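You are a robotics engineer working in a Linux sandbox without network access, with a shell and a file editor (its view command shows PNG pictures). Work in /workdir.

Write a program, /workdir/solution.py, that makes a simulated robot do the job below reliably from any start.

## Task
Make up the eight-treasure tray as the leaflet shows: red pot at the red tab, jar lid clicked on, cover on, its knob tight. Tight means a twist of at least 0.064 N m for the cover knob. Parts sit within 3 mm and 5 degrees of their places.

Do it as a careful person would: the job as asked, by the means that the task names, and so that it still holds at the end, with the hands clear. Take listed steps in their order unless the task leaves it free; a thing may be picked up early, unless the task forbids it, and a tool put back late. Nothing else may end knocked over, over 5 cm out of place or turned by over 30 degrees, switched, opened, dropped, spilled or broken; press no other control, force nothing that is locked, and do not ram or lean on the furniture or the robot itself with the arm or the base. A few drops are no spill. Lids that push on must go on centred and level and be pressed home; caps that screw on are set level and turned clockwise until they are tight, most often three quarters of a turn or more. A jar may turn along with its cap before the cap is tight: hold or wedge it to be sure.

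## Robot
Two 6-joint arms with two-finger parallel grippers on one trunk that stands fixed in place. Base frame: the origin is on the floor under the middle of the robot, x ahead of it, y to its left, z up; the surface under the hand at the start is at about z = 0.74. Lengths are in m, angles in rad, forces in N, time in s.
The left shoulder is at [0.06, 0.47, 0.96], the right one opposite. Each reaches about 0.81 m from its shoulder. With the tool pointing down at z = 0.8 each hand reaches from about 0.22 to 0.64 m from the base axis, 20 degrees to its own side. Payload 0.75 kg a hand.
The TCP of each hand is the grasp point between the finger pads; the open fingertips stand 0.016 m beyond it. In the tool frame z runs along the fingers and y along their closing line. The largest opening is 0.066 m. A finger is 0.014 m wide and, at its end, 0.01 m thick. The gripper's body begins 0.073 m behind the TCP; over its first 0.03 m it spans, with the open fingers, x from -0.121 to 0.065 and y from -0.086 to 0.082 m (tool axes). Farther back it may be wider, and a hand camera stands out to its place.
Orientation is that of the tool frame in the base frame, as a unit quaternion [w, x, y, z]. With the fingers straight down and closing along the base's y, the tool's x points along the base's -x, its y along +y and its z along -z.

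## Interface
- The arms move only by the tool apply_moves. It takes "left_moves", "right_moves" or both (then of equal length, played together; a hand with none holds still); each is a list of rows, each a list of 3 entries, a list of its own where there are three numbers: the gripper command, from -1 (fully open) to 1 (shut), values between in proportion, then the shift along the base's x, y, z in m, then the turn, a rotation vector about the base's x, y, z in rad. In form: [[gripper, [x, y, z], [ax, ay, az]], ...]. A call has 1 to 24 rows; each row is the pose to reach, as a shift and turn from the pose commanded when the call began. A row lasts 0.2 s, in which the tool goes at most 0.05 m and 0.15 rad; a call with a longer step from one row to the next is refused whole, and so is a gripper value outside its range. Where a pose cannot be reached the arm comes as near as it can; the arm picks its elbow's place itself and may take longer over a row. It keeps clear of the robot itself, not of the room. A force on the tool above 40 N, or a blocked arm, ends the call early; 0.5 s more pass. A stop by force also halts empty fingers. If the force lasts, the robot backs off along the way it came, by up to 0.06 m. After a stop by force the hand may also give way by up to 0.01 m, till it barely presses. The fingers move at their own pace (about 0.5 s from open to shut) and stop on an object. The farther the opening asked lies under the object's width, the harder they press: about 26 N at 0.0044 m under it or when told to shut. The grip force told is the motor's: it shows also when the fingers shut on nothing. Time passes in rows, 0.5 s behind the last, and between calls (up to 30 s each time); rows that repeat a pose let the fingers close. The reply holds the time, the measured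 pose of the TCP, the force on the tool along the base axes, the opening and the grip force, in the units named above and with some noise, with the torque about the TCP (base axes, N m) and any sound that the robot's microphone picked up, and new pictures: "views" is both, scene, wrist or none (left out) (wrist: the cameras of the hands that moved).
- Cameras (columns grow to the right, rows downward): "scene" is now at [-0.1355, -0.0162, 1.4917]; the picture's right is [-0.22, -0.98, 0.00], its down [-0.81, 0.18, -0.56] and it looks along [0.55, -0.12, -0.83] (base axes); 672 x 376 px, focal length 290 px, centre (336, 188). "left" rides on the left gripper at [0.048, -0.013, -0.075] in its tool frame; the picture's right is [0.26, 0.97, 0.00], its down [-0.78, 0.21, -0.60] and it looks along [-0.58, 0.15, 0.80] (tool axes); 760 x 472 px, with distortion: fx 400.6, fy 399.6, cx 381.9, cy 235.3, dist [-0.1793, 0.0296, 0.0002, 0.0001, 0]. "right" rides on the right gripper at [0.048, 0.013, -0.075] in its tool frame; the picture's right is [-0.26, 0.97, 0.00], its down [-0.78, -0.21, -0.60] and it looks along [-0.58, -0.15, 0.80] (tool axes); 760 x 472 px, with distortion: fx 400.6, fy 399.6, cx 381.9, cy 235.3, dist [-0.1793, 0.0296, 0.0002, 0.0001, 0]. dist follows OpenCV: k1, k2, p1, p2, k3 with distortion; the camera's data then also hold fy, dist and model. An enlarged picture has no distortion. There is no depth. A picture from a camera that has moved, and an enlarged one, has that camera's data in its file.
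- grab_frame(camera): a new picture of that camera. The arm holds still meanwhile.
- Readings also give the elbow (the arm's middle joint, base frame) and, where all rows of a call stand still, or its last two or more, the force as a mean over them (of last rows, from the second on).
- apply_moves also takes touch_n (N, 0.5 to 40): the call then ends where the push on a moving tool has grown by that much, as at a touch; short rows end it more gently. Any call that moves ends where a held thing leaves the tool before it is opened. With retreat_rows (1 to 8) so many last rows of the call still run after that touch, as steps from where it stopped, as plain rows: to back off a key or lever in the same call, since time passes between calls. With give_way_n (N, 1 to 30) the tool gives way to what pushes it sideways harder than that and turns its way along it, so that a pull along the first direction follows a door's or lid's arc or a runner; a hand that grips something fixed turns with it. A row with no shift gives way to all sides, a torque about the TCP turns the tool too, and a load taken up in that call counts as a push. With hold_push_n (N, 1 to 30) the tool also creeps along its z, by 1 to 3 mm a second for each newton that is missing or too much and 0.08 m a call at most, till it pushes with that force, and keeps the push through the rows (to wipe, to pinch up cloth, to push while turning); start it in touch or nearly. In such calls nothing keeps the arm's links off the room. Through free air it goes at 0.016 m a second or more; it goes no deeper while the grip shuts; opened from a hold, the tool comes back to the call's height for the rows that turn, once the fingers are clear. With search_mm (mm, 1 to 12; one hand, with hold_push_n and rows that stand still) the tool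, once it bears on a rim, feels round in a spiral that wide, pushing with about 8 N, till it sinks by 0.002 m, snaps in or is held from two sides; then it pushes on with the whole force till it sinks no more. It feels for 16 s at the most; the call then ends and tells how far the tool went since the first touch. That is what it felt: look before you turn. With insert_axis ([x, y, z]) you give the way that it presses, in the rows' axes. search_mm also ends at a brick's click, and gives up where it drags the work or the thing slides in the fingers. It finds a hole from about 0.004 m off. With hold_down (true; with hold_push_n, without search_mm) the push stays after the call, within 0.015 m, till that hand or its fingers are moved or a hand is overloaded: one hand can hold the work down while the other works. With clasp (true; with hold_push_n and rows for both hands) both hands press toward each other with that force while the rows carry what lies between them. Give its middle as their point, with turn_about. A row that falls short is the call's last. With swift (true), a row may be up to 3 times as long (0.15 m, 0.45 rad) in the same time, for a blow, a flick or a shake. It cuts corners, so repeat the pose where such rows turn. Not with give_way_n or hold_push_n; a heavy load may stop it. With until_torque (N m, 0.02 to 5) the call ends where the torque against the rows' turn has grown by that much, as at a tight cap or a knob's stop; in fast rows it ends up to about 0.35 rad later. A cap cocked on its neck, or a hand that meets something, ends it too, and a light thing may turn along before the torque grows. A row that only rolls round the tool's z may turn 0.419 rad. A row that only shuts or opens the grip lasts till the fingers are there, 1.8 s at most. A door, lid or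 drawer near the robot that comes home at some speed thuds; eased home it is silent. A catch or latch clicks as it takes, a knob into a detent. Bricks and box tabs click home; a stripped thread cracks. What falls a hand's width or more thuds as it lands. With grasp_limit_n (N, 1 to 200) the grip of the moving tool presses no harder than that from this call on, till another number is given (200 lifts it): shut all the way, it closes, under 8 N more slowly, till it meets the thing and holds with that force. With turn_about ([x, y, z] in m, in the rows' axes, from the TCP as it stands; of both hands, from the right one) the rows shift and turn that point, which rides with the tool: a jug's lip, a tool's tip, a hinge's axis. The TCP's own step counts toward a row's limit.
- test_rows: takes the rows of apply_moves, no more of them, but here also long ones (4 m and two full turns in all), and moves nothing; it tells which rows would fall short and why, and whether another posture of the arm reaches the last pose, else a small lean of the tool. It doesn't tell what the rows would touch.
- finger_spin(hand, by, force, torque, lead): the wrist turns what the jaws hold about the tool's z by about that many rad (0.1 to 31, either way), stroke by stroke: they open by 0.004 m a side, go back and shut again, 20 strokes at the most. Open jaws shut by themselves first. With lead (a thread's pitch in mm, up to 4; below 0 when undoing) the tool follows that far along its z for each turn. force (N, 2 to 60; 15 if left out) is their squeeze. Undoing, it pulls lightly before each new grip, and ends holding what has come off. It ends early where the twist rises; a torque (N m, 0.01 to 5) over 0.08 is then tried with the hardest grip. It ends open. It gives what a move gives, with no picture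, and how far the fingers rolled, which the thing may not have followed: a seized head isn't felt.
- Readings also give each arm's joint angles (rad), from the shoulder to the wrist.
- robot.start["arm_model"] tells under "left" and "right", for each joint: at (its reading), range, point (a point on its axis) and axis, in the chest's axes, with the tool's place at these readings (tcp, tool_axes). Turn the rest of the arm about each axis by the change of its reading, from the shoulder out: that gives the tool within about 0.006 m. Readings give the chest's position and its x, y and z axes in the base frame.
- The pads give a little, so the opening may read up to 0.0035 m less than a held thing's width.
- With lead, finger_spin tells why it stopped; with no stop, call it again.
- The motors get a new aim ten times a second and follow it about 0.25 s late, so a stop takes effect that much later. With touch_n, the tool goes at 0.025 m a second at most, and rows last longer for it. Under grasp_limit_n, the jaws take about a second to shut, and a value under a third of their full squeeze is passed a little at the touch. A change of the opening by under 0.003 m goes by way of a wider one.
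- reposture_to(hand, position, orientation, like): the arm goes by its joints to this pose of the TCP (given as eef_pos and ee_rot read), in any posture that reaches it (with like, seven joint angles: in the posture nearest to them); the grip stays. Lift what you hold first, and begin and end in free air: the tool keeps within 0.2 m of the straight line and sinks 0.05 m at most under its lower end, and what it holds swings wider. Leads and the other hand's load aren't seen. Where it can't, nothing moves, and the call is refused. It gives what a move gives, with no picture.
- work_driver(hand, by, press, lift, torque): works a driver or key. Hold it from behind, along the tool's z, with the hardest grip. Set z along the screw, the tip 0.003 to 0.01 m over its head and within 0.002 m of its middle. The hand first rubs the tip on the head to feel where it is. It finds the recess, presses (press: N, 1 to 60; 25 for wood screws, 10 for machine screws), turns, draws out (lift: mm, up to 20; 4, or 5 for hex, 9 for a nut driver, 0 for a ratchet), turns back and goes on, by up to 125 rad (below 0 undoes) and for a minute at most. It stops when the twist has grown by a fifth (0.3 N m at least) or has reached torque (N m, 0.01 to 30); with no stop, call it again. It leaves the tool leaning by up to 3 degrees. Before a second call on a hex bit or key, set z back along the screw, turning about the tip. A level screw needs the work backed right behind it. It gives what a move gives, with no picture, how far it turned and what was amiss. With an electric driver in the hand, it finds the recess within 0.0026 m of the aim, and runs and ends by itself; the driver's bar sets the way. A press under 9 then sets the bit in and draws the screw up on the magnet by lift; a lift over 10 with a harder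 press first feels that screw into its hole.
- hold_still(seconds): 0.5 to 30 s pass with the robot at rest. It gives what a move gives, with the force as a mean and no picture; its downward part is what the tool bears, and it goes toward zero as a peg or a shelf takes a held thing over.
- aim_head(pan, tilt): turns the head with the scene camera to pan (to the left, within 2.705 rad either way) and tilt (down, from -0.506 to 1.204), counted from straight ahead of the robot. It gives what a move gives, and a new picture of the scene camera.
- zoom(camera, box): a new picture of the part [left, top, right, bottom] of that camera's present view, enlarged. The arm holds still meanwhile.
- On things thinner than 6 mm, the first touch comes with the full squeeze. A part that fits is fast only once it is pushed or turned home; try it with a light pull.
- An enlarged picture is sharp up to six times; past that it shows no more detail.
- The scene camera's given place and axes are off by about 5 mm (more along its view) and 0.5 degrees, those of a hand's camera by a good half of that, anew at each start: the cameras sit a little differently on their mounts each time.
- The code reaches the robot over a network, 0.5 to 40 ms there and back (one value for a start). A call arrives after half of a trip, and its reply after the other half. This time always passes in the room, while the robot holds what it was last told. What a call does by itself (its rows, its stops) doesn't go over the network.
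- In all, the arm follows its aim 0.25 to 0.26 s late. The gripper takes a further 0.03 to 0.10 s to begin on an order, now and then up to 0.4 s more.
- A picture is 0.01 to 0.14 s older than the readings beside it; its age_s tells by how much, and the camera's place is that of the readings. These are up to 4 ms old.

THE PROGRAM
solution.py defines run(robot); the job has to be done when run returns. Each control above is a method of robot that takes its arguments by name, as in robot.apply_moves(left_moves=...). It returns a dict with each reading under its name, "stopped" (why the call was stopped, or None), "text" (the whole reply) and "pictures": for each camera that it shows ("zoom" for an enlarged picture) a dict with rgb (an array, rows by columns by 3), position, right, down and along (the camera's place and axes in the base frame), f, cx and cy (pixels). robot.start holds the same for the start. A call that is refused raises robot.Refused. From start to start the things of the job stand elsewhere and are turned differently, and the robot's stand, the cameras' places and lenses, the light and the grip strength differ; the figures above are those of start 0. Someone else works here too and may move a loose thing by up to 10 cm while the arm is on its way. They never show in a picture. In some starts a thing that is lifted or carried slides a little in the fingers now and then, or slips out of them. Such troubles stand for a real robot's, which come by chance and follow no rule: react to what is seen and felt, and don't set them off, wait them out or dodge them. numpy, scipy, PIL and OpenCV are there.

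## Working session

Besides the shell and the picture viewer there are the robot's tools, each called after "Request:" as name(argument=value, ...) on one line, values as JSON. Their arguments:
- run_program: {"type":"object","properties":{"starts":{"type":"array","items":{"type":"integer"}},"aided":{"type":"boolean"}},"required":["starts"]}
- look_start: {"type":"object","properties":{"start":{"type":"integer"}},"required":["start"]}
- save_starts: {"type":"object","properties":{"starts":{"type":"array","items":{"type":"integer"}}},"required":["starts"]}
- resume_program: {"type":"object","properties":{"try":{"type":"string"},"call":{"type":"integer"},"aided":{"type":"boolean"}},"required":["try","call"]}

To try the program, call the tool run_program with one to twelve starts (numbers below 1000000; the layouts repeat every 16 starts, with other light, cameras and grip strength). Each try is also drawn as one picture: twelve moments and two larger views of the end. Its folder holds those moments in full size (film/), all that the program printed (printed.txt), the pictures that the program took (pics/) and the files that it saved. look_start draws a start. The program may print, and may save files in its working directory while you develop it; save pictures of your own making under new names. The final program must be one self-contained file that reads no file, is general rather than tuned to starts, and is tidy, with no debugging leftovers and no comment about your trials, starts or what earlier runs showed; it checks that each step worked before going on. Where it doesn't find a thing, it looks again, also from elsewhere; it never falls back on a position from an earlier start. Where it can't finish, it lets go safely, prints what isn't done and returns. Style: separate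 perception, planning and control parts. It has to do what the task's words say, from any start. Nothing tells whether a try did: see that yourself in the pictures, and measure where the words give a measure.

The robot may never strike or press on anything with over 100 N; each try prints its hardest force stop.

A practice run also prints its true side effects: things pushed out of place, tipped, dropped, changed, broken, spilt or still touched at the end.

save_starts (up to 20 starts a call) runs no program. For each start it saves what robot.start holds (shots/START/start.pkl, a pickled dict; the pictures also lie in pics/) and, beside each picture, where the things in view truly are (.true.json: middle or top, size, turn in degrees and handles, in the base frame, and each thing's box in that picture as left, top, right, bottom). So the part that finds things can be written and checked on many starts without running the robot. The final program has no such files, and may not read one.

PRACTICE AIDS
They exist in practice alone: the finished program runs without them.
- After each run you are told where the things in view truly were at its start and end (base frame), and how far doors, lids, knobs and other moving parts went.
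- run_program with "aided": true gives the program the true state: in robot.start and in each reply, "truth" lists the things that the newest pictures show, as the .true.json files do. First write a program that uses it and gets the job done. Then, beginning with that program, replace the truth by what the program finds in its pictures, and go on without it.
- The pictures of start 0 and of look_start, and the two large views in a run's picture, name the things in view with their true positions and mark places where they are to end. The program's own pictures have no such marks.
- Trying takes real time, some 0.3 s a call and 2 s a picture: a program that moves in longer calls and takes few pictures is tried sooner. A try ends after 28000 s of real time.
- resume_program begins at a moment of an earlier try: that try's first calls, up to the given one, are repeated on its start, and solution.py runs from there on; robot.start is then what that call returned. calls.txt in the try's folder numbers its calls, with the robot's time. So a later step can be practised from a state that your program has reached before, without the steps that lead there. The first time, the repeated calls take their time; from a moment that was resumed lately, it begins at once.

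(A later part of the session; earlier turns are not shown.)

```bash
cd /workdir && wc -l src/*.py && cat src/00_head.py src/05_chain.py src/10_shapes.py
```

```text
   124 src/00_head.py
    67 src/05_chain.py
   113 src/10_shapes.py
    94 src/15_models.py
   336 src/20_vision.py
   132 src/22_things.py
   162 src/24_search.py
    50 src/26_calibration.py
   196 src/28_eyes.py
   350 src/30_planner.py
   142 src/40_arm.py
   292 src/50_skills.py
   144 src/60_job.py
  2202 total
"""Makes up the eight-treasure tray: jar, lid, eight pots, cover and knob, in the leaflet's order.

Parts of this file: geometry, models of the things, perception, planning, control and the job itself.
Poses are 4 x 4 matrices in the base frame; lengths are in m and angles in rad.
"""
import collections
import functools
import itertools

import cv2
import numpy as np
from scipy.linalg import block_diag
from scipy.spatial import ConvexHull
from scipy.spatial.transform import Rotation

DEG = np.pi / 180
UP = np.array([0.0, 0.0, 1.0])
DOWN = np.diag([-1.0, 1.0, -1.0])
TABLE_Z = 0.74


class Trouble(Exception):
    """A step cannot be done."""


class Changed(Trouble):
    """Something has been found in a new place, so the plan no longer holds."""


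# ======================================================================================================
# Geometry
# ======================================================================================================

def rot_x(angle):
    c, s = np.cos(angle), np.sin(angle)
    return np.array([[1, 0, 0], [0, c, -s], [0, s, c]])


def rot_y(angle):
    c, s = np.cos(angle), np.sin(angle)
    return np.array([[c, 0, s], [0, 1, 0], [-s, 0, c]])


def rot_z(angle):
    c, s = np.cos(angle), np.sin(angle)
    return np.array([[c, -s, 0], [s, c, 0], [0, 0, 1]])


def rot_of(vector):
    return cv2.Rodrigues(np.asarray(vector, float))[0]


def vector_of(rotation):
    return Rotation.from_matrix(rotation).as_rotvec()


def pose_of(place=(0, 0, 0), rotation=None):
    pose = np.eye(4)
    pose[:3, 3] = place
    if rotation is not None:
        pose[:3, :3] = rotation
    return pose


def inverse(pose):
    return pose_of(-pose[:3, :3].T @ pose[:3, 3], pose[:3, :3].T)


def carry(pose, points):
    """Points of a pose's own frame, in the frame that the pose is given in."""
    return np.asarray(points) @ pose[:3, :3].T + pose[:3, 3]


def shifted(pose, shift):
    return pose_of(shift) @ pose


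def raised(pose, height):
    return shifted(pose, height * UP)


def backed(tool, distance):
    """A tool pose drawn back upward, square to the line along which the fingers close."""
    return shifted(tool, distance * unit(UP - tool[2, 1] * tool[:3, 1]))


def turned(pose, angle):
    """A pose turned about the upright through its own origin."""
    return pose_of(pose[:3, 3], rot_z(angle) @ pose[:3, :3])


def standing(place, yaw):
    return pose_of([place[0], place[1], TABLE_Z], rot_z(yaw))


def twisted(pose, twist, pivot):
    """A pose after a shift (twist[:3]) and a turn about a pivot (twist[3:]), both along the base axes."""
    turn = rot_of(twist[3:])
    return pose_of(pivot + twist[:3] + turn @ (pose[:3, 3] - pivot), turn @ pose[:3, :3])


def twist_between(start, end):
    return np.r_[end[:3, 3] - start[:3, 3], vector_of(end[:3, :3] @ start[:3, :3].T)]


def yaw_of(pose):
    return np.arctan2(pose[1, 0] - pose[0, 1], pose[0, 0] + pose[1, 1])


def tilt_of(pose):
    return np.arccos(np.clip(pose[2, 2], -1, 1))


def wrapped(angle, period=2 * np.pi):
    return (angle + period / 2) % period - period / 2


def unit(vectors):
    return vectors / np.maximum(np.linalg.norm(vectors, axis=-1, keepdims=True), 1e-12)


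def length(vector):
    return float(np.linalg.norm(vector))


# ======================================================================================================
# Kinematics
# ======================================================================================================

class Chain:
    """One arm's links. Joints: waist, shoulder, elbow, forearm roll, wrist pitch and wrist roll."""

    UPPER_ARM, ELBOW_SET, FOREARM, HAND = np.hypot(0.3, 0.06), np.arctan2(0.06, 0.3), 0.3, 0.1997
    LONGEST_SPAN = 0.6
    TOOL_AXES = np.array([[0.0, 0, 1], [0, 1, 0], [-1, 0, 0]])
    LOW = np.array([-3.05, -1.81, 0.035, -3.05, 0.0, -3.05])
    HIGH = np.array([3.05, 1.22, 3.10, 3.05, 2.19, 3.05])
    EASY_LOW, EASY_HIGH = LOW + [0.1, 0.03, 0.5, 0.2, 0.35, 0.15], HIGH - [0.1, 0.03, 0.5, 0.2, 0.22, 0.15]

    def __init__(self, side, start):
        self.shoulder = np.add(start["chest position"], start["arm_model"][side]["point"][1])
        self.senses = np.array([1, 1, 1, 1, 1, 1] if side == "right" else [-1, 1, 1, -1, 1, -1])

    def from_reading(self, angles):
        return self.senses * np.delete(angles, 2)

    def as_reading(self, joints):
        return np.insert(self.senses * joints, 2, 0.0)

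    def links(self, joints):
        """A point on each joint's axis, the axes, and the tool's pose."""
        waist = rot_z(joints[0])
        upper = waist @ rot_y(joints[1] + self.ELBOW_SET)
        forearm = waist @ rot_y(joints[1] + joints[2] - np.pi / 2) @ rot_x(joints[3])
        hand = forearm @ rot_y(joints[4]) @ rot_x(joints[5])
        elbow = self.shoulder + self.UPPER_ARM * upper[:, 2]
        wrist = elbow + self.FOREARM * forearm[:, 0]
        return (np.array([self.shoulder, self.shoulder, elbow, wrist, wrist, wrist]),
                np.array([UP, waist[:, 1], waist[:, 1], forearm[:, 0], forearm[:, 1], hand[:, 0]]),
                pose_of(wrist + self.HAND * hand[:, 0], hand @ self.TOOL_AXES))

    def pose(self, joints):
        return self.links(joints)[2]

    def jacobian(self, joints):
        points, axes, pose = self.links(joints)
        return np.vstack([np.cross(axes, pose[:3, 3] - points).T, axes.T])

    def solve(self, poses):
        """The joints for one tool pose or an array of them; beyond the arm's reach the elbow comes out overstretched."""
        wrist = poses[..., :3, 3] - self.HAND * poses[..., :3, 2] - self.shoulder
        beyond = np.maximum(np.linalg.norm(wrist, axis=-1) - self.LONGEST_SPAN, 0)
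        span = np.clip(np.linalg.norm(wrist, axis=-1), 0.05, self.LONGEST_SPAN)
        waist = np.arctan2(wrist[..., 1], wrist[..., 0])
        rise = np.arcsin(unit(wrist)[..., 2])
        corner = [np.arccos(np.clip((a * a + span * span - b * b) / (2 * a * span), -1, 1))
                  for a, b in ((self.UPPER_ARM, self.FOREARM), (self.FOREARM, self.UPPER_ARM))]
        shoulder, pitch = np.pi / 2 - rise - corner[0] - self.ELBOW_SET, corner[1] - rise
        cw, sw, cp, sp = np.cos(waist), np.sin(waist), np.cos(pitch), np.sin(pitch)
        forearm = np.stack([cw * cp, sw * cp, -sp, -sw, cw, 0 * cw, cw * sp, sw * sp, cp], axis=-1)
        hand = forearm.reshape(*waist.shape, 3, 3) @ poses[..., :3, :3] @ self.TOOL_AXES.T
        elbow = pitch - shoulder + np.pi / 2 - 15 * beyond
        return np.stack([waist, shoulder, elbow, np.arctan2(hand[..., 1, 0], -hand[..., 2, 0]),
                         np.arccos(np.clip(hand[..., 0, 0], -1, 1)), np.arctan2(hand[..., 0, 1], hand[..., 0, 2])], axis=-1)

    def within_reach(self, joints):
        return np.clip(joints, self.LOW + [0, 0, 0.43, 0, 0.2, 0], self.HIGH)

    def leeway(self, joints):
        """How far the joints are from their ends, a stretched elbow and a straight wrist; below 0 they are too near."""
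        return np.minimum(joints - self.EASY_LOW, self.EASY_HIGH - joints).min(axis=-1)

# ======================================================================================================
# Models: convex solids, with the edges by which they show in a picture
# ======================================================================================================

def along_edge(start, end, spacing):
    count = max(1, int(length(end - start) / spacing))
    return start + np.outer((np.arange(count) + 0.5) / count, end - start)


class Solid:
    """A convex body. With a paint, its outline is looked for; without one it only hides what is behind it. A glossy
    face loses its colour when it is seen at a slant of less than `gloss`."""

    def __init__(self, corners, paint=None, shows=None, spacing=0.0025, gloss=0.0):
        hull = ConvexHull(corners)
        self.corners, self.paint, self.gloss = hull.points[hull.vertices], paint, gloss
        self.planes = hull.equations[np.unique(hull.equations.round(6) + 0.0, axis=0, return_index=True)[1]]
        self.centre = (self.corners.min(axis=0) + self.corners.max(axis=0)) / 2
        self.radius = np.linalg.norm(self.corners - self.centre, axis=1).max()
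        rows = []
        for face, neighbours in enumerate(hull.neighbors if paint else []):
            for other in neighbours[neighbours > face]:
                normals = hull.equations[[face, other], :3]
                start, end = hull.points[np.intersect1d(hull.simplices[face], hull.simplices[other])]
                if normals[0] @ normals[1] < 0.99999 and (shows is None or shows(start, end)):
                    rows += [[point, unit(end - start), *normals] for point in along_edge(start, end, spacing)]
        self.edges = np.array(rows).reshape(-1, 4, 3)

    def outline(self, eye):
        """Point, direction and inward direction of the edges that bound the solid as seen from an eye."""
        facing = np.einsum("nkj,nj->nk", self.edges[:, 2:], unit(eye - self.edges[:, 0]))
        edges = self.edges[(facing.min(axis=1) < 0) & (facing.max(axis=1) > self.gloss)]
        return np.stack([edges[:, 0], edges[:, 1], -unit(edges[:, 2] + edges[:, 3])], axis=1)

    def cuts(self, starts, ends, margin=0.0):
        """Which of the straight lines from starts to ends pass through the solid, grown by a margin."""
        ends = np.broadcast_to(ends, starts.shape)
        run = ends - starts
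        share = np.clip(np.einsum("nj,nj->n", self.centre - starts, run) / np.einsum("nj,nj->n", run, run), 0, 1)
        near = np.linalg.norm(starts + share[:, None] * run - self.centre, axis=1) < self.radius + abs(margin)
        if near.any():
            height = starts[near] @ self.planes[:, :3].T + self.planes[:, 3] - margin
            slope = run[near] @ self.planes[:, :3].T
            slope[np.abs(slope) < 1e-12] = 1e-12
            crossing = -height / slope
            enter = np.where(slope < 0, crossing, 0).max(axis=1)
            leave = np.where(slope > 0, crossing, 1).min(axis=1)
            near[near] = np.maximum(enter, 0) < np.minimum(leave, 1)
        return near


class Border:
    """The border of a level face that is lighter than what lies next to it.

    The corners run counterclockwise round the face as seen from above. With `fold`, the face ends at a wall that
    goes down, and the border counts only where that wall is in sight.
    """

    def __init__(self, corners, paint, fold=False, closed=True, spacing=0.0025):
        corners = np.asarray(corners, float)
        pairs = zip(corners, np.roll(corners, -1, axis=0) if closed else corners[1:])
        self.edges = np.array([[point, unit(end - start), np.cross(UP, unit(end - start))]
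                               for start, end in pairs for point in along_edge(start, end, spacing)])
        self.paint, self.fold = paint, fold

    def outline(self, eye):
        sight = unit(eye - self.edges[:, 0])
        shown = sight[:, 2] > 0.12
        if self.fold:
            shown &= np.einsum("nj,nj->n", sight, self.edges[:, 2]) < -0.15
        return self.edges[shown]


class Shape:
    """`glass` holds the solids that are in the way of the hand and do not count for the eye."""

    def __init__(self, solids, borders=(), glass=()):
        self.solids, self.borders, self.glass = list(solids), list(borders), list(glass)
        self.hull = Solid(np.vstack([solid.corners for solid in self.solids]))


def ring(radius, z, count=40):
    angles = np.arange(count) * 2 * np.pi / count
    return np.stack([radius * np.cos(angles), radius * np.sin(angles), np.full(count, z)], axis=1)


def octagon(apothem, z):
    return ring(apothem / np.cos(np.pi / 8), z, 8) @ rot_z(np.pi / 8).T


def turned_body(profile, count=40):
    return np.vstack([ring(radius, z, count) for radius, z in profile])


def box(xs, ys, zs):
    return np.array(list(itertools.product(xs, ys, zs)), float)


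def spread_over(corners):
    """Points spread over the outline of corners as seen from above, at z = 0."""
    outline = cv2.convexHull(corners[:, :2].astype(np.float32))[:, 0]
    rim = np.vstack([np.linspace(a, b, 1 + int(length(b - a) / 0.02), endpoint=False)
                     for a, b in zip(outline, np.roll(outline, -1, axis=0))])
    return np.vstack([np.c_[share * rim, np.zeros(len(rim))] for share in (1, 0.6)] + [np.zeros(3)])


def octagon_walls(section, paint, shown_above=-1.0):
    """The eight sides of an octagonal ring with a convex section of (apothem, z) corners."""
    side = np.array([[a, sign * a * np.tan(np.pi / 8), z] for a, z in section for sign in (-1, 1)])
    return [Solid(side @ rot_z(k * np.pi / 4).T, paint, lambda a, b: length(a - b) > 0.02 and a[2] > shown_above, 0.004)
            for k in range(8)]
```

```bash
cd /workdir && cat src/15_models.py src/20_vision.py
```

```text
# Each thing's origin lies on the table under its middle. A pot's x points to its narrow end, the tray's to its tab.

POT_ORDER = ("red", "teal", "orange", "purple", "yellow", "blue", "pink", "green")  # counterclockwise from the tab
TRAY_FLOOR, TRAY_LEDGE, TRAY_RIDGE, TRAY_LIP = 0.006, 0.020, 0.0198, 0.029
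TRAY_TAB = box((0.121, 0.131), (-0.012, 0.012), (0.008,))
POT_RADIUS, POT_TOP = 0.0703, 0.032
JAR_TOP, LID_HEIGHT, LID_SEAT = 0.046, 0.0116, 0.040
COVER_SEAT, COVER_TOP, COVER_DISC, COVER_STUD = 0.0215, 0.0427, 0.044, 0.053
KNOB_PERCH = 0.007  # over the disc, before the thread has taken it
THREAD_LENGTH, THREAD_PITCH = 0.006, 0.001


def pot_shape(paint):
    def wedge(half_length, half_width):
        narrow = half_width - 2 * half_length * np.tan(np.pi / 8)
        return np.array([[half_length, -narrow, POT_TOP], [half_length, narrow, POT_TOP],
                         [-half_length, half_width, POT_TOP], [-half_length, -half_width, POT_TOP]])

    top, window = wedge(0.037, 0.04185), wedge(0.031, 0.03287)
    fin = np.vstack([box((-0.0195, 0.0045), (-0.006, 0.006), (POT_TOP, 0.0487)),
                     box((-0.0187, 0.0037), (-0.0052, 0.0052), (0.0495,))])
    sills = [Border(window[a] + np.outer(span, window[b] - window[a]), paint, closed=False)
             for a, b, span in ((2, 1, (0.05, 0.85)), (0, 3, (0.15, 0.95)), (3, 2, (0.05, 0.38)), (3, 2, (0.62, 0.95)))]
    return Shape([Solid(np.vstack([top, top * [1, 1, 0]]), paint, gloss=0.25), Solid(fin, paint)], [Border(top, paint, fold=True), *sills])


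def tray_shape():
    def ridge(middle):
        return [(middle - 0.0015, TRAY_FLOOR), (middle - 0.0015, TRAY_RIDGE - 0.003), (middle, TRAY_RIDGE),
                (middle + 0.0015, TRAY_RIDGE - 0.003), (middle + 0.0015, TRAY_FLOOR)]

    lip = [(0.1126, TRAY_LEDGE), (0.1126, 0.0266), (0.1114, 0.0286), (0.1088, 0.0286), (0.1085, 0.0283), (0.1085, TRAY_LEDGE)]
    divider = np.array([[x, y, z] for x in (0.0357, 0.1164) for y, z in ridge(0)])
    return Shape([Solid(np.vstack([octagon(0.1175, 0), octagon(0.1175, 0.004)]), "black", lambda a, b: a[2] + b[2] < 0.001, 0.004),
                  *octagon_walls([(a, z) for a in (0.1085, 0.1175) for z in (0.004, TRAY_LEDGE)], "black", TRAY_LEDGE - 0.001),
                  *octagon_walls(lip, "gold", TRAY_LEDGE + 0.001), *octagon_walls(ridge(0.0305), "gold", TRAY_FLOOR + 0.001),
                  *[Solid(divider @ rot_z((k + 0.5) * np.pi / 4).T, "gold",
                          lambda a, b: length(a - b) > 0.03 and a[2] > TRAY_FLOOR + 0.002, 0.004) for k in range(8)]],
                 glass=[Solid(box((0.1175, 0.136), (-0.019, 0.019), (0, 0.012)))])


def cover_shape():
    metal = [Solid(turned_body([(0.0154, COVER_DISC - 0.002), (0.0154, COVER_DISC)], 32), "gold"),
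             Solid(turned_body([(0.002, COVER_DISC), (0.002, COVER_STUD)], 16), "gold", None, 0.001)]
    return Shape([*octagon_walls([(a, z) for a in (0.1125, 0.1164) for z in (COVER_TOP - 0.0006, COVER_TOP)], "trim"),
                  *octagon_walls([(a, z) for a in (0.1161, 0.1166) for z in (0, 0.0038)], "trim"), *metal],
                 glass=[Solid(np.vstack([octagon(0.1166, 0), octagon(0.1166, COVER_TOP)]))])


def jar_shape():
    return Shape([Solid(turned_body([(0.026, 0), (0.028, 0.002), (0.028, 0.0375), (0.027, 0.0385)]), "white"),
                  Solid(turned_body([(0.0238, 0.0385), (0.0238, JAR_TOP)]), "white")],
                 [Border(ring(0.0238, JAR_TOP), "white"), Border(ring(0.0215, JAR_TOP)[::-1], "white")])


def lid_shape():
    return Shape([Solid(turned_body([(0.0283, 0), (0.0283, 0.0096), (0.0277, 0.011), (0.0263, LID_HEIGHT)]), "gold")])


def knob_shape():
    return Shape([Solid(turned_body([(0.0142, 0.0103), (0.0147, 0.0108), (0.0147, 0.025), (0.0142, 0.0255)], 24), "red", None, 0.0015),
                  Solid(turned_body([(0.0106, 0), (0.0106, 0.0103)], 24), "gold", None, 0.0015)])


# The gripper, in the tool frame. A finger's sections are its spans along x and y, at a z.

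WIDEST_GAP = 0.066
PAD = np.array([0.0033, 0.0, 0.0127])
FINGER_SECTIONS = (((-0.0017, 0.0083), (0.0, 0.0017), 0.0167), ((-0.0152, 0.016), (0.0037, 0.0185), -0.022),
                   ((-0.019, 0.0215), (0.004, 0.026), -0.04), ((-0.021, 0.028), (0.005, 0.029), -0.051),
                   ((-0.02, 0.025), (0.007, 0.03), -0.068))
HAND_BLOCKS = (((-0.024, 0.024), (-0.086, 0.086), (-0.098, -0.073)), ((0.03, 0.065), (-0.027, 0.027), (-0.095, -0.073)),
               ((-0.121, -0.03), (-0.025, 0.025), (-0.125, -0.085)), ((-0.03, 0.03), (-0.035, 0.035), (-0.22, -0.11)))
HAND_SOLIDS = [Solid(box(*block)) for block in HAND_BLOCKS]


@functools.lru_cache(None)
def finger_shape(gap):
    """Both fingers at an opening; only their ends are looked for in pictures."""
    sections = [box(xs, ys, (z,)) + [0, gap / 2, 0] for xs, ys, z in FINGER_SECTIONS]
    return Shape(Solid(np.vstack(sections[k:k + 2]) * [1, side, 1], None if k else "black", lambda a, b: max(a[2], b[2]) > 0, 0.001)
                 for k in range(len(sections) - 1) for side in (1, -1))


@functools.lru_cache(None)
def hand_points(gap):
    """Points spread over the fingers, at an opening, and over the body of the hand."""
    sections = [box(xs, ys, (z,)) + [0, gap / 2, 0] for xs, ys, z in FINGER_SECTIONS]
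    finger = np.vstack([np.linspace(a, b, 1 + int(abs(a - b)[0, 2] / 0.012), endpoint=False).reshape(-1, 3)
                        for a, b in zip(sections, sections[1:])])
    blocks = [box(*(np.linspace(low, high, 2 + int((high - low) / step)) for (low, high), step in zip(block, (0.025, 0.025, 0.06))))
              for block in HAND_BLOCKS]
    return np.vstack([finger, finger * [1, -1, 1], *blocks])

# ======================================================================================================
# Perception: pictures, edges and the fit of models to them
# ======================================================================================================

# paint: hue and its tolerance (degrees), least saturation, most saturation
PAINTS = {
    "red": (1, 12, 0.2, 2), "teal": (176, 16, 0.2, 2), "orange": (23, 9, 0.25, 2), "purple": (277, 18, 0.2, 2),
    "yellow": (48, 9, 0.25, 2), "blue": (224, 16, 0.2, 2), "pink": (336, 14, 0.16, 0.7), "green": (125, 24, 0.2, 2),
    "gold": (43, 13, 0.3, 2), "trim": (40, 18, 0.25, 2),
}


def ramp(values, low, high):
    return np.clip((values - low) / (high - low), 0, 1)


def white_of(rgb):
    """The colour of the light, from the picture's light and nearly grey parts."""
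    pixels = rgb[::3, ::3].reshape(-1, 3).astype(np.float32) + 1
    pixels = pixels[pixels.max(axis=1) < 250]
    white = np.ones(3, np.float32)
    for spread in (0.4, 0.2, 0.1):
        balanced = pixels / white
        level = balanced.mean(axis=1)
        grey = np.ptp(balanced, axis=1) < spread * level
        if grey.sum() < 200:
            break
        grey &= level >= 0.7 * np.percentile(level[grey], 90)
        white = np.median(pixels[grey], axis=0)
    return np.maximum(white, 30)


class Body:
    """Something whose pose is sought. `doubt` is the covariance of the pose (3 shifts and 3 turns along the base axes,
    about the pivot), or None if it is known. A body with a `carrier` moves along with that other body."""

    def __init__(self, pose, shape=None, doubt=None, pivot=None):
        self.pose, self.shape, self.doubt, self.pivot = pose, shape, doubt, pivot
        self.carrier = self.covariance = None


class View:
    """A picture with its lens; `camera` is the Body of the camera that took it."""

    def __init__(self, picture, camera, white=None):
        self.camera = camera
        self.focal = np.array([picture["f"], picture.get("fy", picture["f"])])
        self.centre = np.array([picture["cx"], picture["cy"]]) - 0.5
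        self.dist = picture.get("dist")
        self.white = white_of(picture["rgb"]) if white is None else white
        self.image = cv2.GaussianBlur(picture["rgb"].astype(np.float32) / self.white.astype(np.float32), (0, 0), 0.7)
        self.size = np.array(self.image.shape[1::-1])
        self.hsv = cv2.cvtColor(self.image, cv2.COLOR_RGB2HSV)
        self.blind = np.zeros(self.image.shape[:2], np.uint8)
        self.maps = {}

    @property
    def eye(self):
        return self.camera.pose[:3, 3]

    def project(self, points):
        """Pixels of points; those that the lens cannot show come out far outside the picture."""
        local = (np.asarray(points) - self.eye) @ self.camera.pose[:3, :3]
        plane = local[..., :2] / np.maximum(local[..., 2:], 1e-4)
        if self.dist is not None:
            k1, k2, p1, p2, k3 = self.dist
            x, y = plane[..., 0], plane[..., 1]
            r2 = np.minimum(x * x + y * y, 2.5)
            gain = 1 + r2 * (k1 + r2 * (k2 + r2 * k3))
            plane = np.stack([x * gain + 2 * p1 * x * y + p2 * (r2 + 2 * x * x),
                              y * gain + 2 * p2 * x * y + p1 * (r2 + 2 * y * y)], axis=-1)
        return plane * self.focal + self.centre

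    def ray(self, pixel):
        plane = (np.asarray(pixel, float) - self.centre) / self.focal
        if self.dist is not None:
            plane = cv2.undistortPoints(plane.reshape(1, 1, 2), np.eye(3), np.asarray(self.dist, float)).ravel()
        return self.camera.pose[:3, :3] @ unit(np.r_[plane, 1.0])

    def on_level(self, pixel, z):
        ray = self.ray(pixel)
        return self.eye + ray * (z - self.eye[2]) / min(ray[2], -1e-3)

    def holds(self, pixels, margin=0.0):
        """Which pixels lie in the picture and are not blanked out."""
        columns, rows = np.moveaxis(np.clip(pixels.round(), 0, self.size - 1).astype(int), -1, 0)
        return np.all((pixels >= margin) & (pixels <= self.size - 1 - margin), axis=-1) & (self.blind[rows, columns] == 0)

    def may_show(self, body):
        pixels = self.project(carry(body.pose, body.shape.hull.corners))
        return np.all(pixels.max(axis=0) > 0) and np.all(pixels.min(axis=0) < self.size)

    def silhouette(self, pose, solids, margin):
        """A mask of what convex solids cover in the picture, grown by a margin in pixels."""
        mask = np.zeros_like(self.blind)
        for solid in solids:
            points = carry(pose, solid.corners)
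            points = points[(points - self.eye) @ self.camera.pose[:3, 2] > 0.005]
            if len(points) >= 3:
                outline = cv2.convexHull(np.clip(self.project(points), -2e4, 2e4).round().astype(np.int32))
                cv2.fillConvexPoly(mask, outline, 1)
                cv2.polylines(mask, [outline], True, 1, 2 * margin + 1)
        return mask

    def paint_map(self, paint):
        """How well each pixel matches a paint, from 0 to 1."""
        if paint not in self.maps:
            hue, saturation, value = cv2.split(self.hsv)
            if paint == "black":
                match = ramp(value, 0.62, 0.42) * ramp(saturation * value, 0.2, 0.1)
            elif paint == "white":
                match = ramp(value, 0.45, 0.7) * ramp(saturation, 0.32, 0.18)
            else:
                middle, tolerance, low, high = PAINTS[paint]
                match = (ramp(np.abs(wrapped(hue - middle, 360)), 1.5 * tolerance, 0.75 * tolerance)
                         * ramp(saturation, low - 0.1, low + 0.1) * ramp(saturation, high + 0.08, high - 0.08)
                         * ramp(value, 0.14, 0.3))
            if paint == "trim":
                blue = self.image[..., 2]
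                match = np.maximum(match, ramp(blue / (cv2.morphologyEx(blue, cv2.MORPH_CLOSE, np.ones((11, 11))) + 0.01), 0.88, 0.72))
            self.maps[paint] = match.astype(np.float32)
        return self.maps[paint]


def sampled(image, pixels):
    pixels = pixels.astype(np.float32)
    return cv2.remap(image, pixels[..., 0], pixels[..., 1], cv2.INTER_LINEAR, borderMode=cv2.BORDER_REPLICATE)


class Sighting:
    """The edges of one body that should show in one view, and the places where the picture has such edges."""

    def __init__(self, view, body, others):
        self.view, self.body = view, body
        eye = carry(inverse(body.pose), view.eye)
        parts = [part for part in body.shape.solids + body.shape.borders if part.paint]
        outlines = [part.outline(eye) for part in parts]
        edges = np.concatenate(outlines)
        paints = np.concatenate([[part.paint] * len(outline) for part, outline in zip(parts, outlines)])
        lighter = np.concatenate([np.full(len(outline), isinstance(part, Border))
                                  for part, outline in zip(parts, outlines)])
        shown = view.holds(view.project(carry(body.pose, edges[:, 0])), 4)
        shown &= np.abs(np.einsum("nj,nj->n", edges[:, 1], unit(eye - edges[:, 0]))) < 0.97
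        self.edges, self.paints, self.lighter = edges[shown], paints[shown], lighter[shown]
        if len(self.edges):
            shown = ~self.hidden(eye, others)
            self.edges, self.paints, self.lighter = self.edges[shown], self.paints[shown], self.lighter[shown]
        self.pixels, self.normals = self.in_picture()
        self.offsets = self.strengths = None

    def hidden(self, eye, others):
        """Which edges are hidden, or have the same paint of the same body behind them."""
        points = self.edges[:, 0]
        sight = unit(points - eye)
        across = unit(np.cross(self.edges[:, 1], sight))
        beside = points - 0.0008 * across * np.sign(np.einsum("nj,nj->n", across, self.edges[:, 2]))[:, None]
        hidden = np.zeros(len(points), bool)
        for solid in self.body.shape.solids:
            hidden |= solid.cuts(points, eye, -0.0002)
            alike = (self.paints == solid.paint) & ~self.lighter
            if alike.any():
                hidden[alike] |= solid.cuts(beside[alike] + 0.3 * sight[alike], eye, -0.0001)
        for other in others:
            if other is not self.body:
                into = inverse(other.pose) @ self.body.pose
                starts, end = carry(into, points - 0.002 * sight), carry(into, eye)
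                if other.shape.hull.cuts(starts, end, 0.0005).any():
                    for solid in other.shape.solids:
                        hidden |= solid.cuts(starts, end, 0.0005)
        return hidden

    def in_picture(self):
        """The edges' pixels and their outward normals in the picture."""
        point, direction, inward = self.edges.transpose(1, 0, 2)
        pixels, ahead, inside = self.view.project(
            carry(self.body.pose, np.stack([point, point + 1e-4 * direction, point + 1e-4 * inward])))
        normals = unit((ahead - pixels)[:, ::-1] * [1, -1])
        return pixels, normals * np.where(np.einsum("nj,nj->n", normals, inside - pixels) > 0, -1, 1)[:, None]

    def contrast(self, shifts, reach):
        """For each shift of the whole outline in the picture: how much better its inside matches than its outside."""
        total = np.zeros(len(shifts))
        for paint in set(self.paints):
            chosen = np.flatnonzero(self.paints == paint)
            chosen, count = chosen[::1 + len(chosen) // 200], len(chosen)
            pixels, step = self.pixels[chosen] + shifts[:, None], reach * self.normals[chosen]
            match, value = self.view.paint_map(paint), self.view.hsv[..., 2]
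            inside, outside = sampled(match, pixels - step), sampled(match, pixels + step)
            lighter = inside * np.clip(4 * (sampled(value, pixels - step) - sampled(value, pixels + step)), -1, 1)
            total += count * np.where(self.lighter[chosen], 0.6 * lighter, inside - outside).mean(axis=1)
        return total

    def search(self, reach):
        """Finds, across each edge and within a reach in pixels, the three best matching steps in the picture."""
        steps = np.arange(-reach - 2.5, reach + 2.75, 0.5)
        line = self.pixels[:, None] + steps[None, :, None] * self.normals[:, None]
        sideways = self.normals[:, None, ::-1] * [1, -1]
        colours = sum(sampled(self.view.image, line + k * sideways) for k in (-1.2, 0, 1.2)) / 3
        match = np.zeros(line.shape[:2], np.float32)
        for paint in set(self.paints):
            match[self.paints == paint] = sampled(self.view.paint_map(paint), line[self.paints == paint])
        change = colours[:, 2:-6] - colours[:, 6:-2]
        slope = np.linalg.norm(colours[:, 3:-5] - colours[:, 5:-3], axis=2)
        inside, outside = np.maximum(match[:, :-8], match[:, 1:-7]), match[:, 8:]
        size = np.linalg.norm(change, axis=2)
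        quality = inside * np.where(self.lighter[:, None], ramp(change.max(axis=2), 0.015, 0.08)
                                    * (change.max(axis=2) > -change.min(axis=2)),
                                    ramp(size, 0.03, 0.16) * (1 - 0.8 * ramp(outside, 0.4, 0.9)))
        left, middle, right = slope[:, :-2], slope[:, 1:-1], slope[:, 2:]
        quality = quality[:, 1:-1] * ((middle >= left) & (middle > right))
        quality *= ramp(middle / ((middle * (quality > 0.3)).max(axis=1, keepdims=True) + 1e-9), 0.15, 0.5)
        places = steps[5:-5] + 0.25 * np.clip((left - right) / np.minimum(left - 2 * middle + right, -1e-9), -1, 1)
        best = np.argsort(-quality, axis=1)[:, :3]
        self.offsets, self.strengths = np.take_along_axis(places, best, 1), np.take_along_axis(quality, best, 1)

    def misses(self, scale):
        """Each edge's distance in pixels to the step that suits it best, and the weight which that step gets."""
        points = carry(self.body.pose, self.edges[:, 0])
        moved = np.einsum("nj,nj->n", self.view.project(points) - self.pixels, self.normals)
        misses = self.offsets - moved[:, None]
        weights = self.strengths / (1 + (misses / scale) ** 2) ** 2
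        best = weights.argmax(axis=1)[:, None]
        return np.take_along_axis(misses, best, 1)[:, 0], np.take_along_axis(weights, best, 1)[:, 0]

    def gradients(self):
        """The edges' points, and how their pixels move along the normals when the points move."""
        points = carry(self.body.pose, self.edges[:, 0])
        moved = self.view.project(points + 1e-5 * np.eye(3)[:, None]) - self.view.project(points)
        return points, np.einsum("knj,nj->nk", moved, self.normals) / 1e-5

    def found(self):
        """How many of the edges have a step right where they should be."""
        misses, weights = self.misses(2.0)
        return int(np.sum((np.abs(misses) < 1.3) & (weights > 0.15)))


class Fit:
    """Moves bodies and cameras, as far as their doubt allows, until the bodies' edges lie on the pictures' edges."""

    PIXEL_NOISE, FEWEST_EDGES = 1.5, 20

    def __init__(self, views, sought, others=(), ignored=(), fixed_cameras=False):
        self.views, self.sought, self.ignored = list(views), list(sought), ignored
        self.others = self.sought + [body for body in others if body not in self.sought]
        cameras = [] if fixed_cameras else {id(view.camera): view.camera for view in self.views}.values()
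        self.free = [body for body in (*cameras, *self.sought) if body.doubt is not None]
        self.origins = [body.pose for body in self.free]
        self.pivots = [self.pivot_of(body) for body in self.free]
        self.twists = np.zeros((len(self.free), 6))
        self.sightings = []

    @staticmethod
    def pivot_of(body):
        return body.pose[:3, 3] if body.pivot is None else body.pivot

    def sight(self):
        self.sightings = [Sighting(view, body, self.others) for view in self.views for body in self.sought
                          if body not in self.ignored and view.may_show(body)]
        self.sightings = [sighting for sighting in self.sightings if len(sighting.edges) >= 4]

    def solve(self, equations):
        """One Gauss-Newton step on (sighting, misses, weights) triples."""
        size = 6 * len(self.free)
        if not size:
            return
        normal = block_diag(*[np.linalg.inv(body.doubt) for body in self.free])
        pull = -normal @ self.twists.ravel()
        for sighting, misses, weights in equations:
            points, gradients = sighting.gradients()
            jacobian = np.zeros((len(points), size))
            for body, sign in ((sighting.body, 1), (sighting.body.carrier, 1), (sighting.view.camera, -1)):
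                if body in self.free:
                    k = self.free.index(body)
                    arms = points - self.pivots[k] - self.twists[k, :3]
                    jacobian[:, 6 * k:6 * k + 6] += sign * np.hstack([gradients, np.cross(arms, gradients)])
            weighted = jacobian.T * weights / self.PIXEL_NOISE ** 2
            normal += weighted @ jacobian
            pull += weighted @ misses
        covariance = np.linalg.inv(normal)
        self.start_from(self.twists + (covariance @ pull).reshape(-1, 6))
        for k, body in enumerate(self.free):
            body.covariance = covariance[6 * k:6 * k + 6, 6 * k:6 * k + 6]

    def start_from(self, twists):
        """Moves each free body by a twist from where it was at first."""
        self.twists = twists
        for k, body in enumerate(self.free):
            body.pose = twisted(self.origins[k], twists[k], self.pivots[k])
            if body.carrier in self.free:
                j = self.free.index(body.carrier)
                body.pose = twisted(body.pose, twists[j], self.pivots[j])
        return self

    def slide(self, groups, reach, step=None):
        """Coarse start: for each (view, bodies) group, finds the shift in the picture, of up to `reach` pixels, that
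        suits the bodies' outlines best, and moves what is free by that much."""
        self.sight()
        equations = []
        for view, bodies in groups:
            sightings = [s for s in self.sightings if s.view is view and s.body in bodies]
            count = sum(len(sighting.edges) for sighting in sightings)
            if count < self.FEWEST_EDGES:
                continue
            best = np.zeros(2)
            for span, pace in ((reach, step or max(2.0, reach / 16)), (4.0, 1.0)):
                shifts = best + np.mgrid[-span:span + 0.1:pace, -span:span + 0.1:pace].reshape(2, -1).T
                scores = sum(sighting.contrast(shifts, 1.5 + pace / 2) for sighting in sightings)
                best = shifts[np.argmax(scores * (1 - 0.25 * np.linalg.norm(shifts, axis=1) / reach))]
            if scores.max() > 0.08 * count:
                equations += [(s, s.normals @ best, np.full(len(s.edges), 0.2)) for s in sightings]
        if equations:
            self.solve(equations)
        return self

    def refine(self, reaches=(9, 5, 3)):
        for reach in reaches:
            self.sight()
            for sighting in self.sightings:
                sighting.search(reach)
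            for scale in (0.9, 0.6, 0.45, 0.35):
                self.solve([(s, *s.misses(scale * reach)) for s in self.sightings])
        return self

    def undo(self):
        for body, origin in zip(self.free, self.origins):
            body.pose = origin

    def expected(self, *bodies):
        """How many of the bodies' edges should show."""
        return sum(len(sighting.edges) for sighting in self.sightings if sighting.body in bodies)

    def support(self, *bodies):
        """How many of the bodies' edges were found, and which share of those that should show."""
        found = sum(sighting.found() for sighting in self.sightings if sighting.body in bodies)
        return found, found / max(1, self.expected(*bodies))
```

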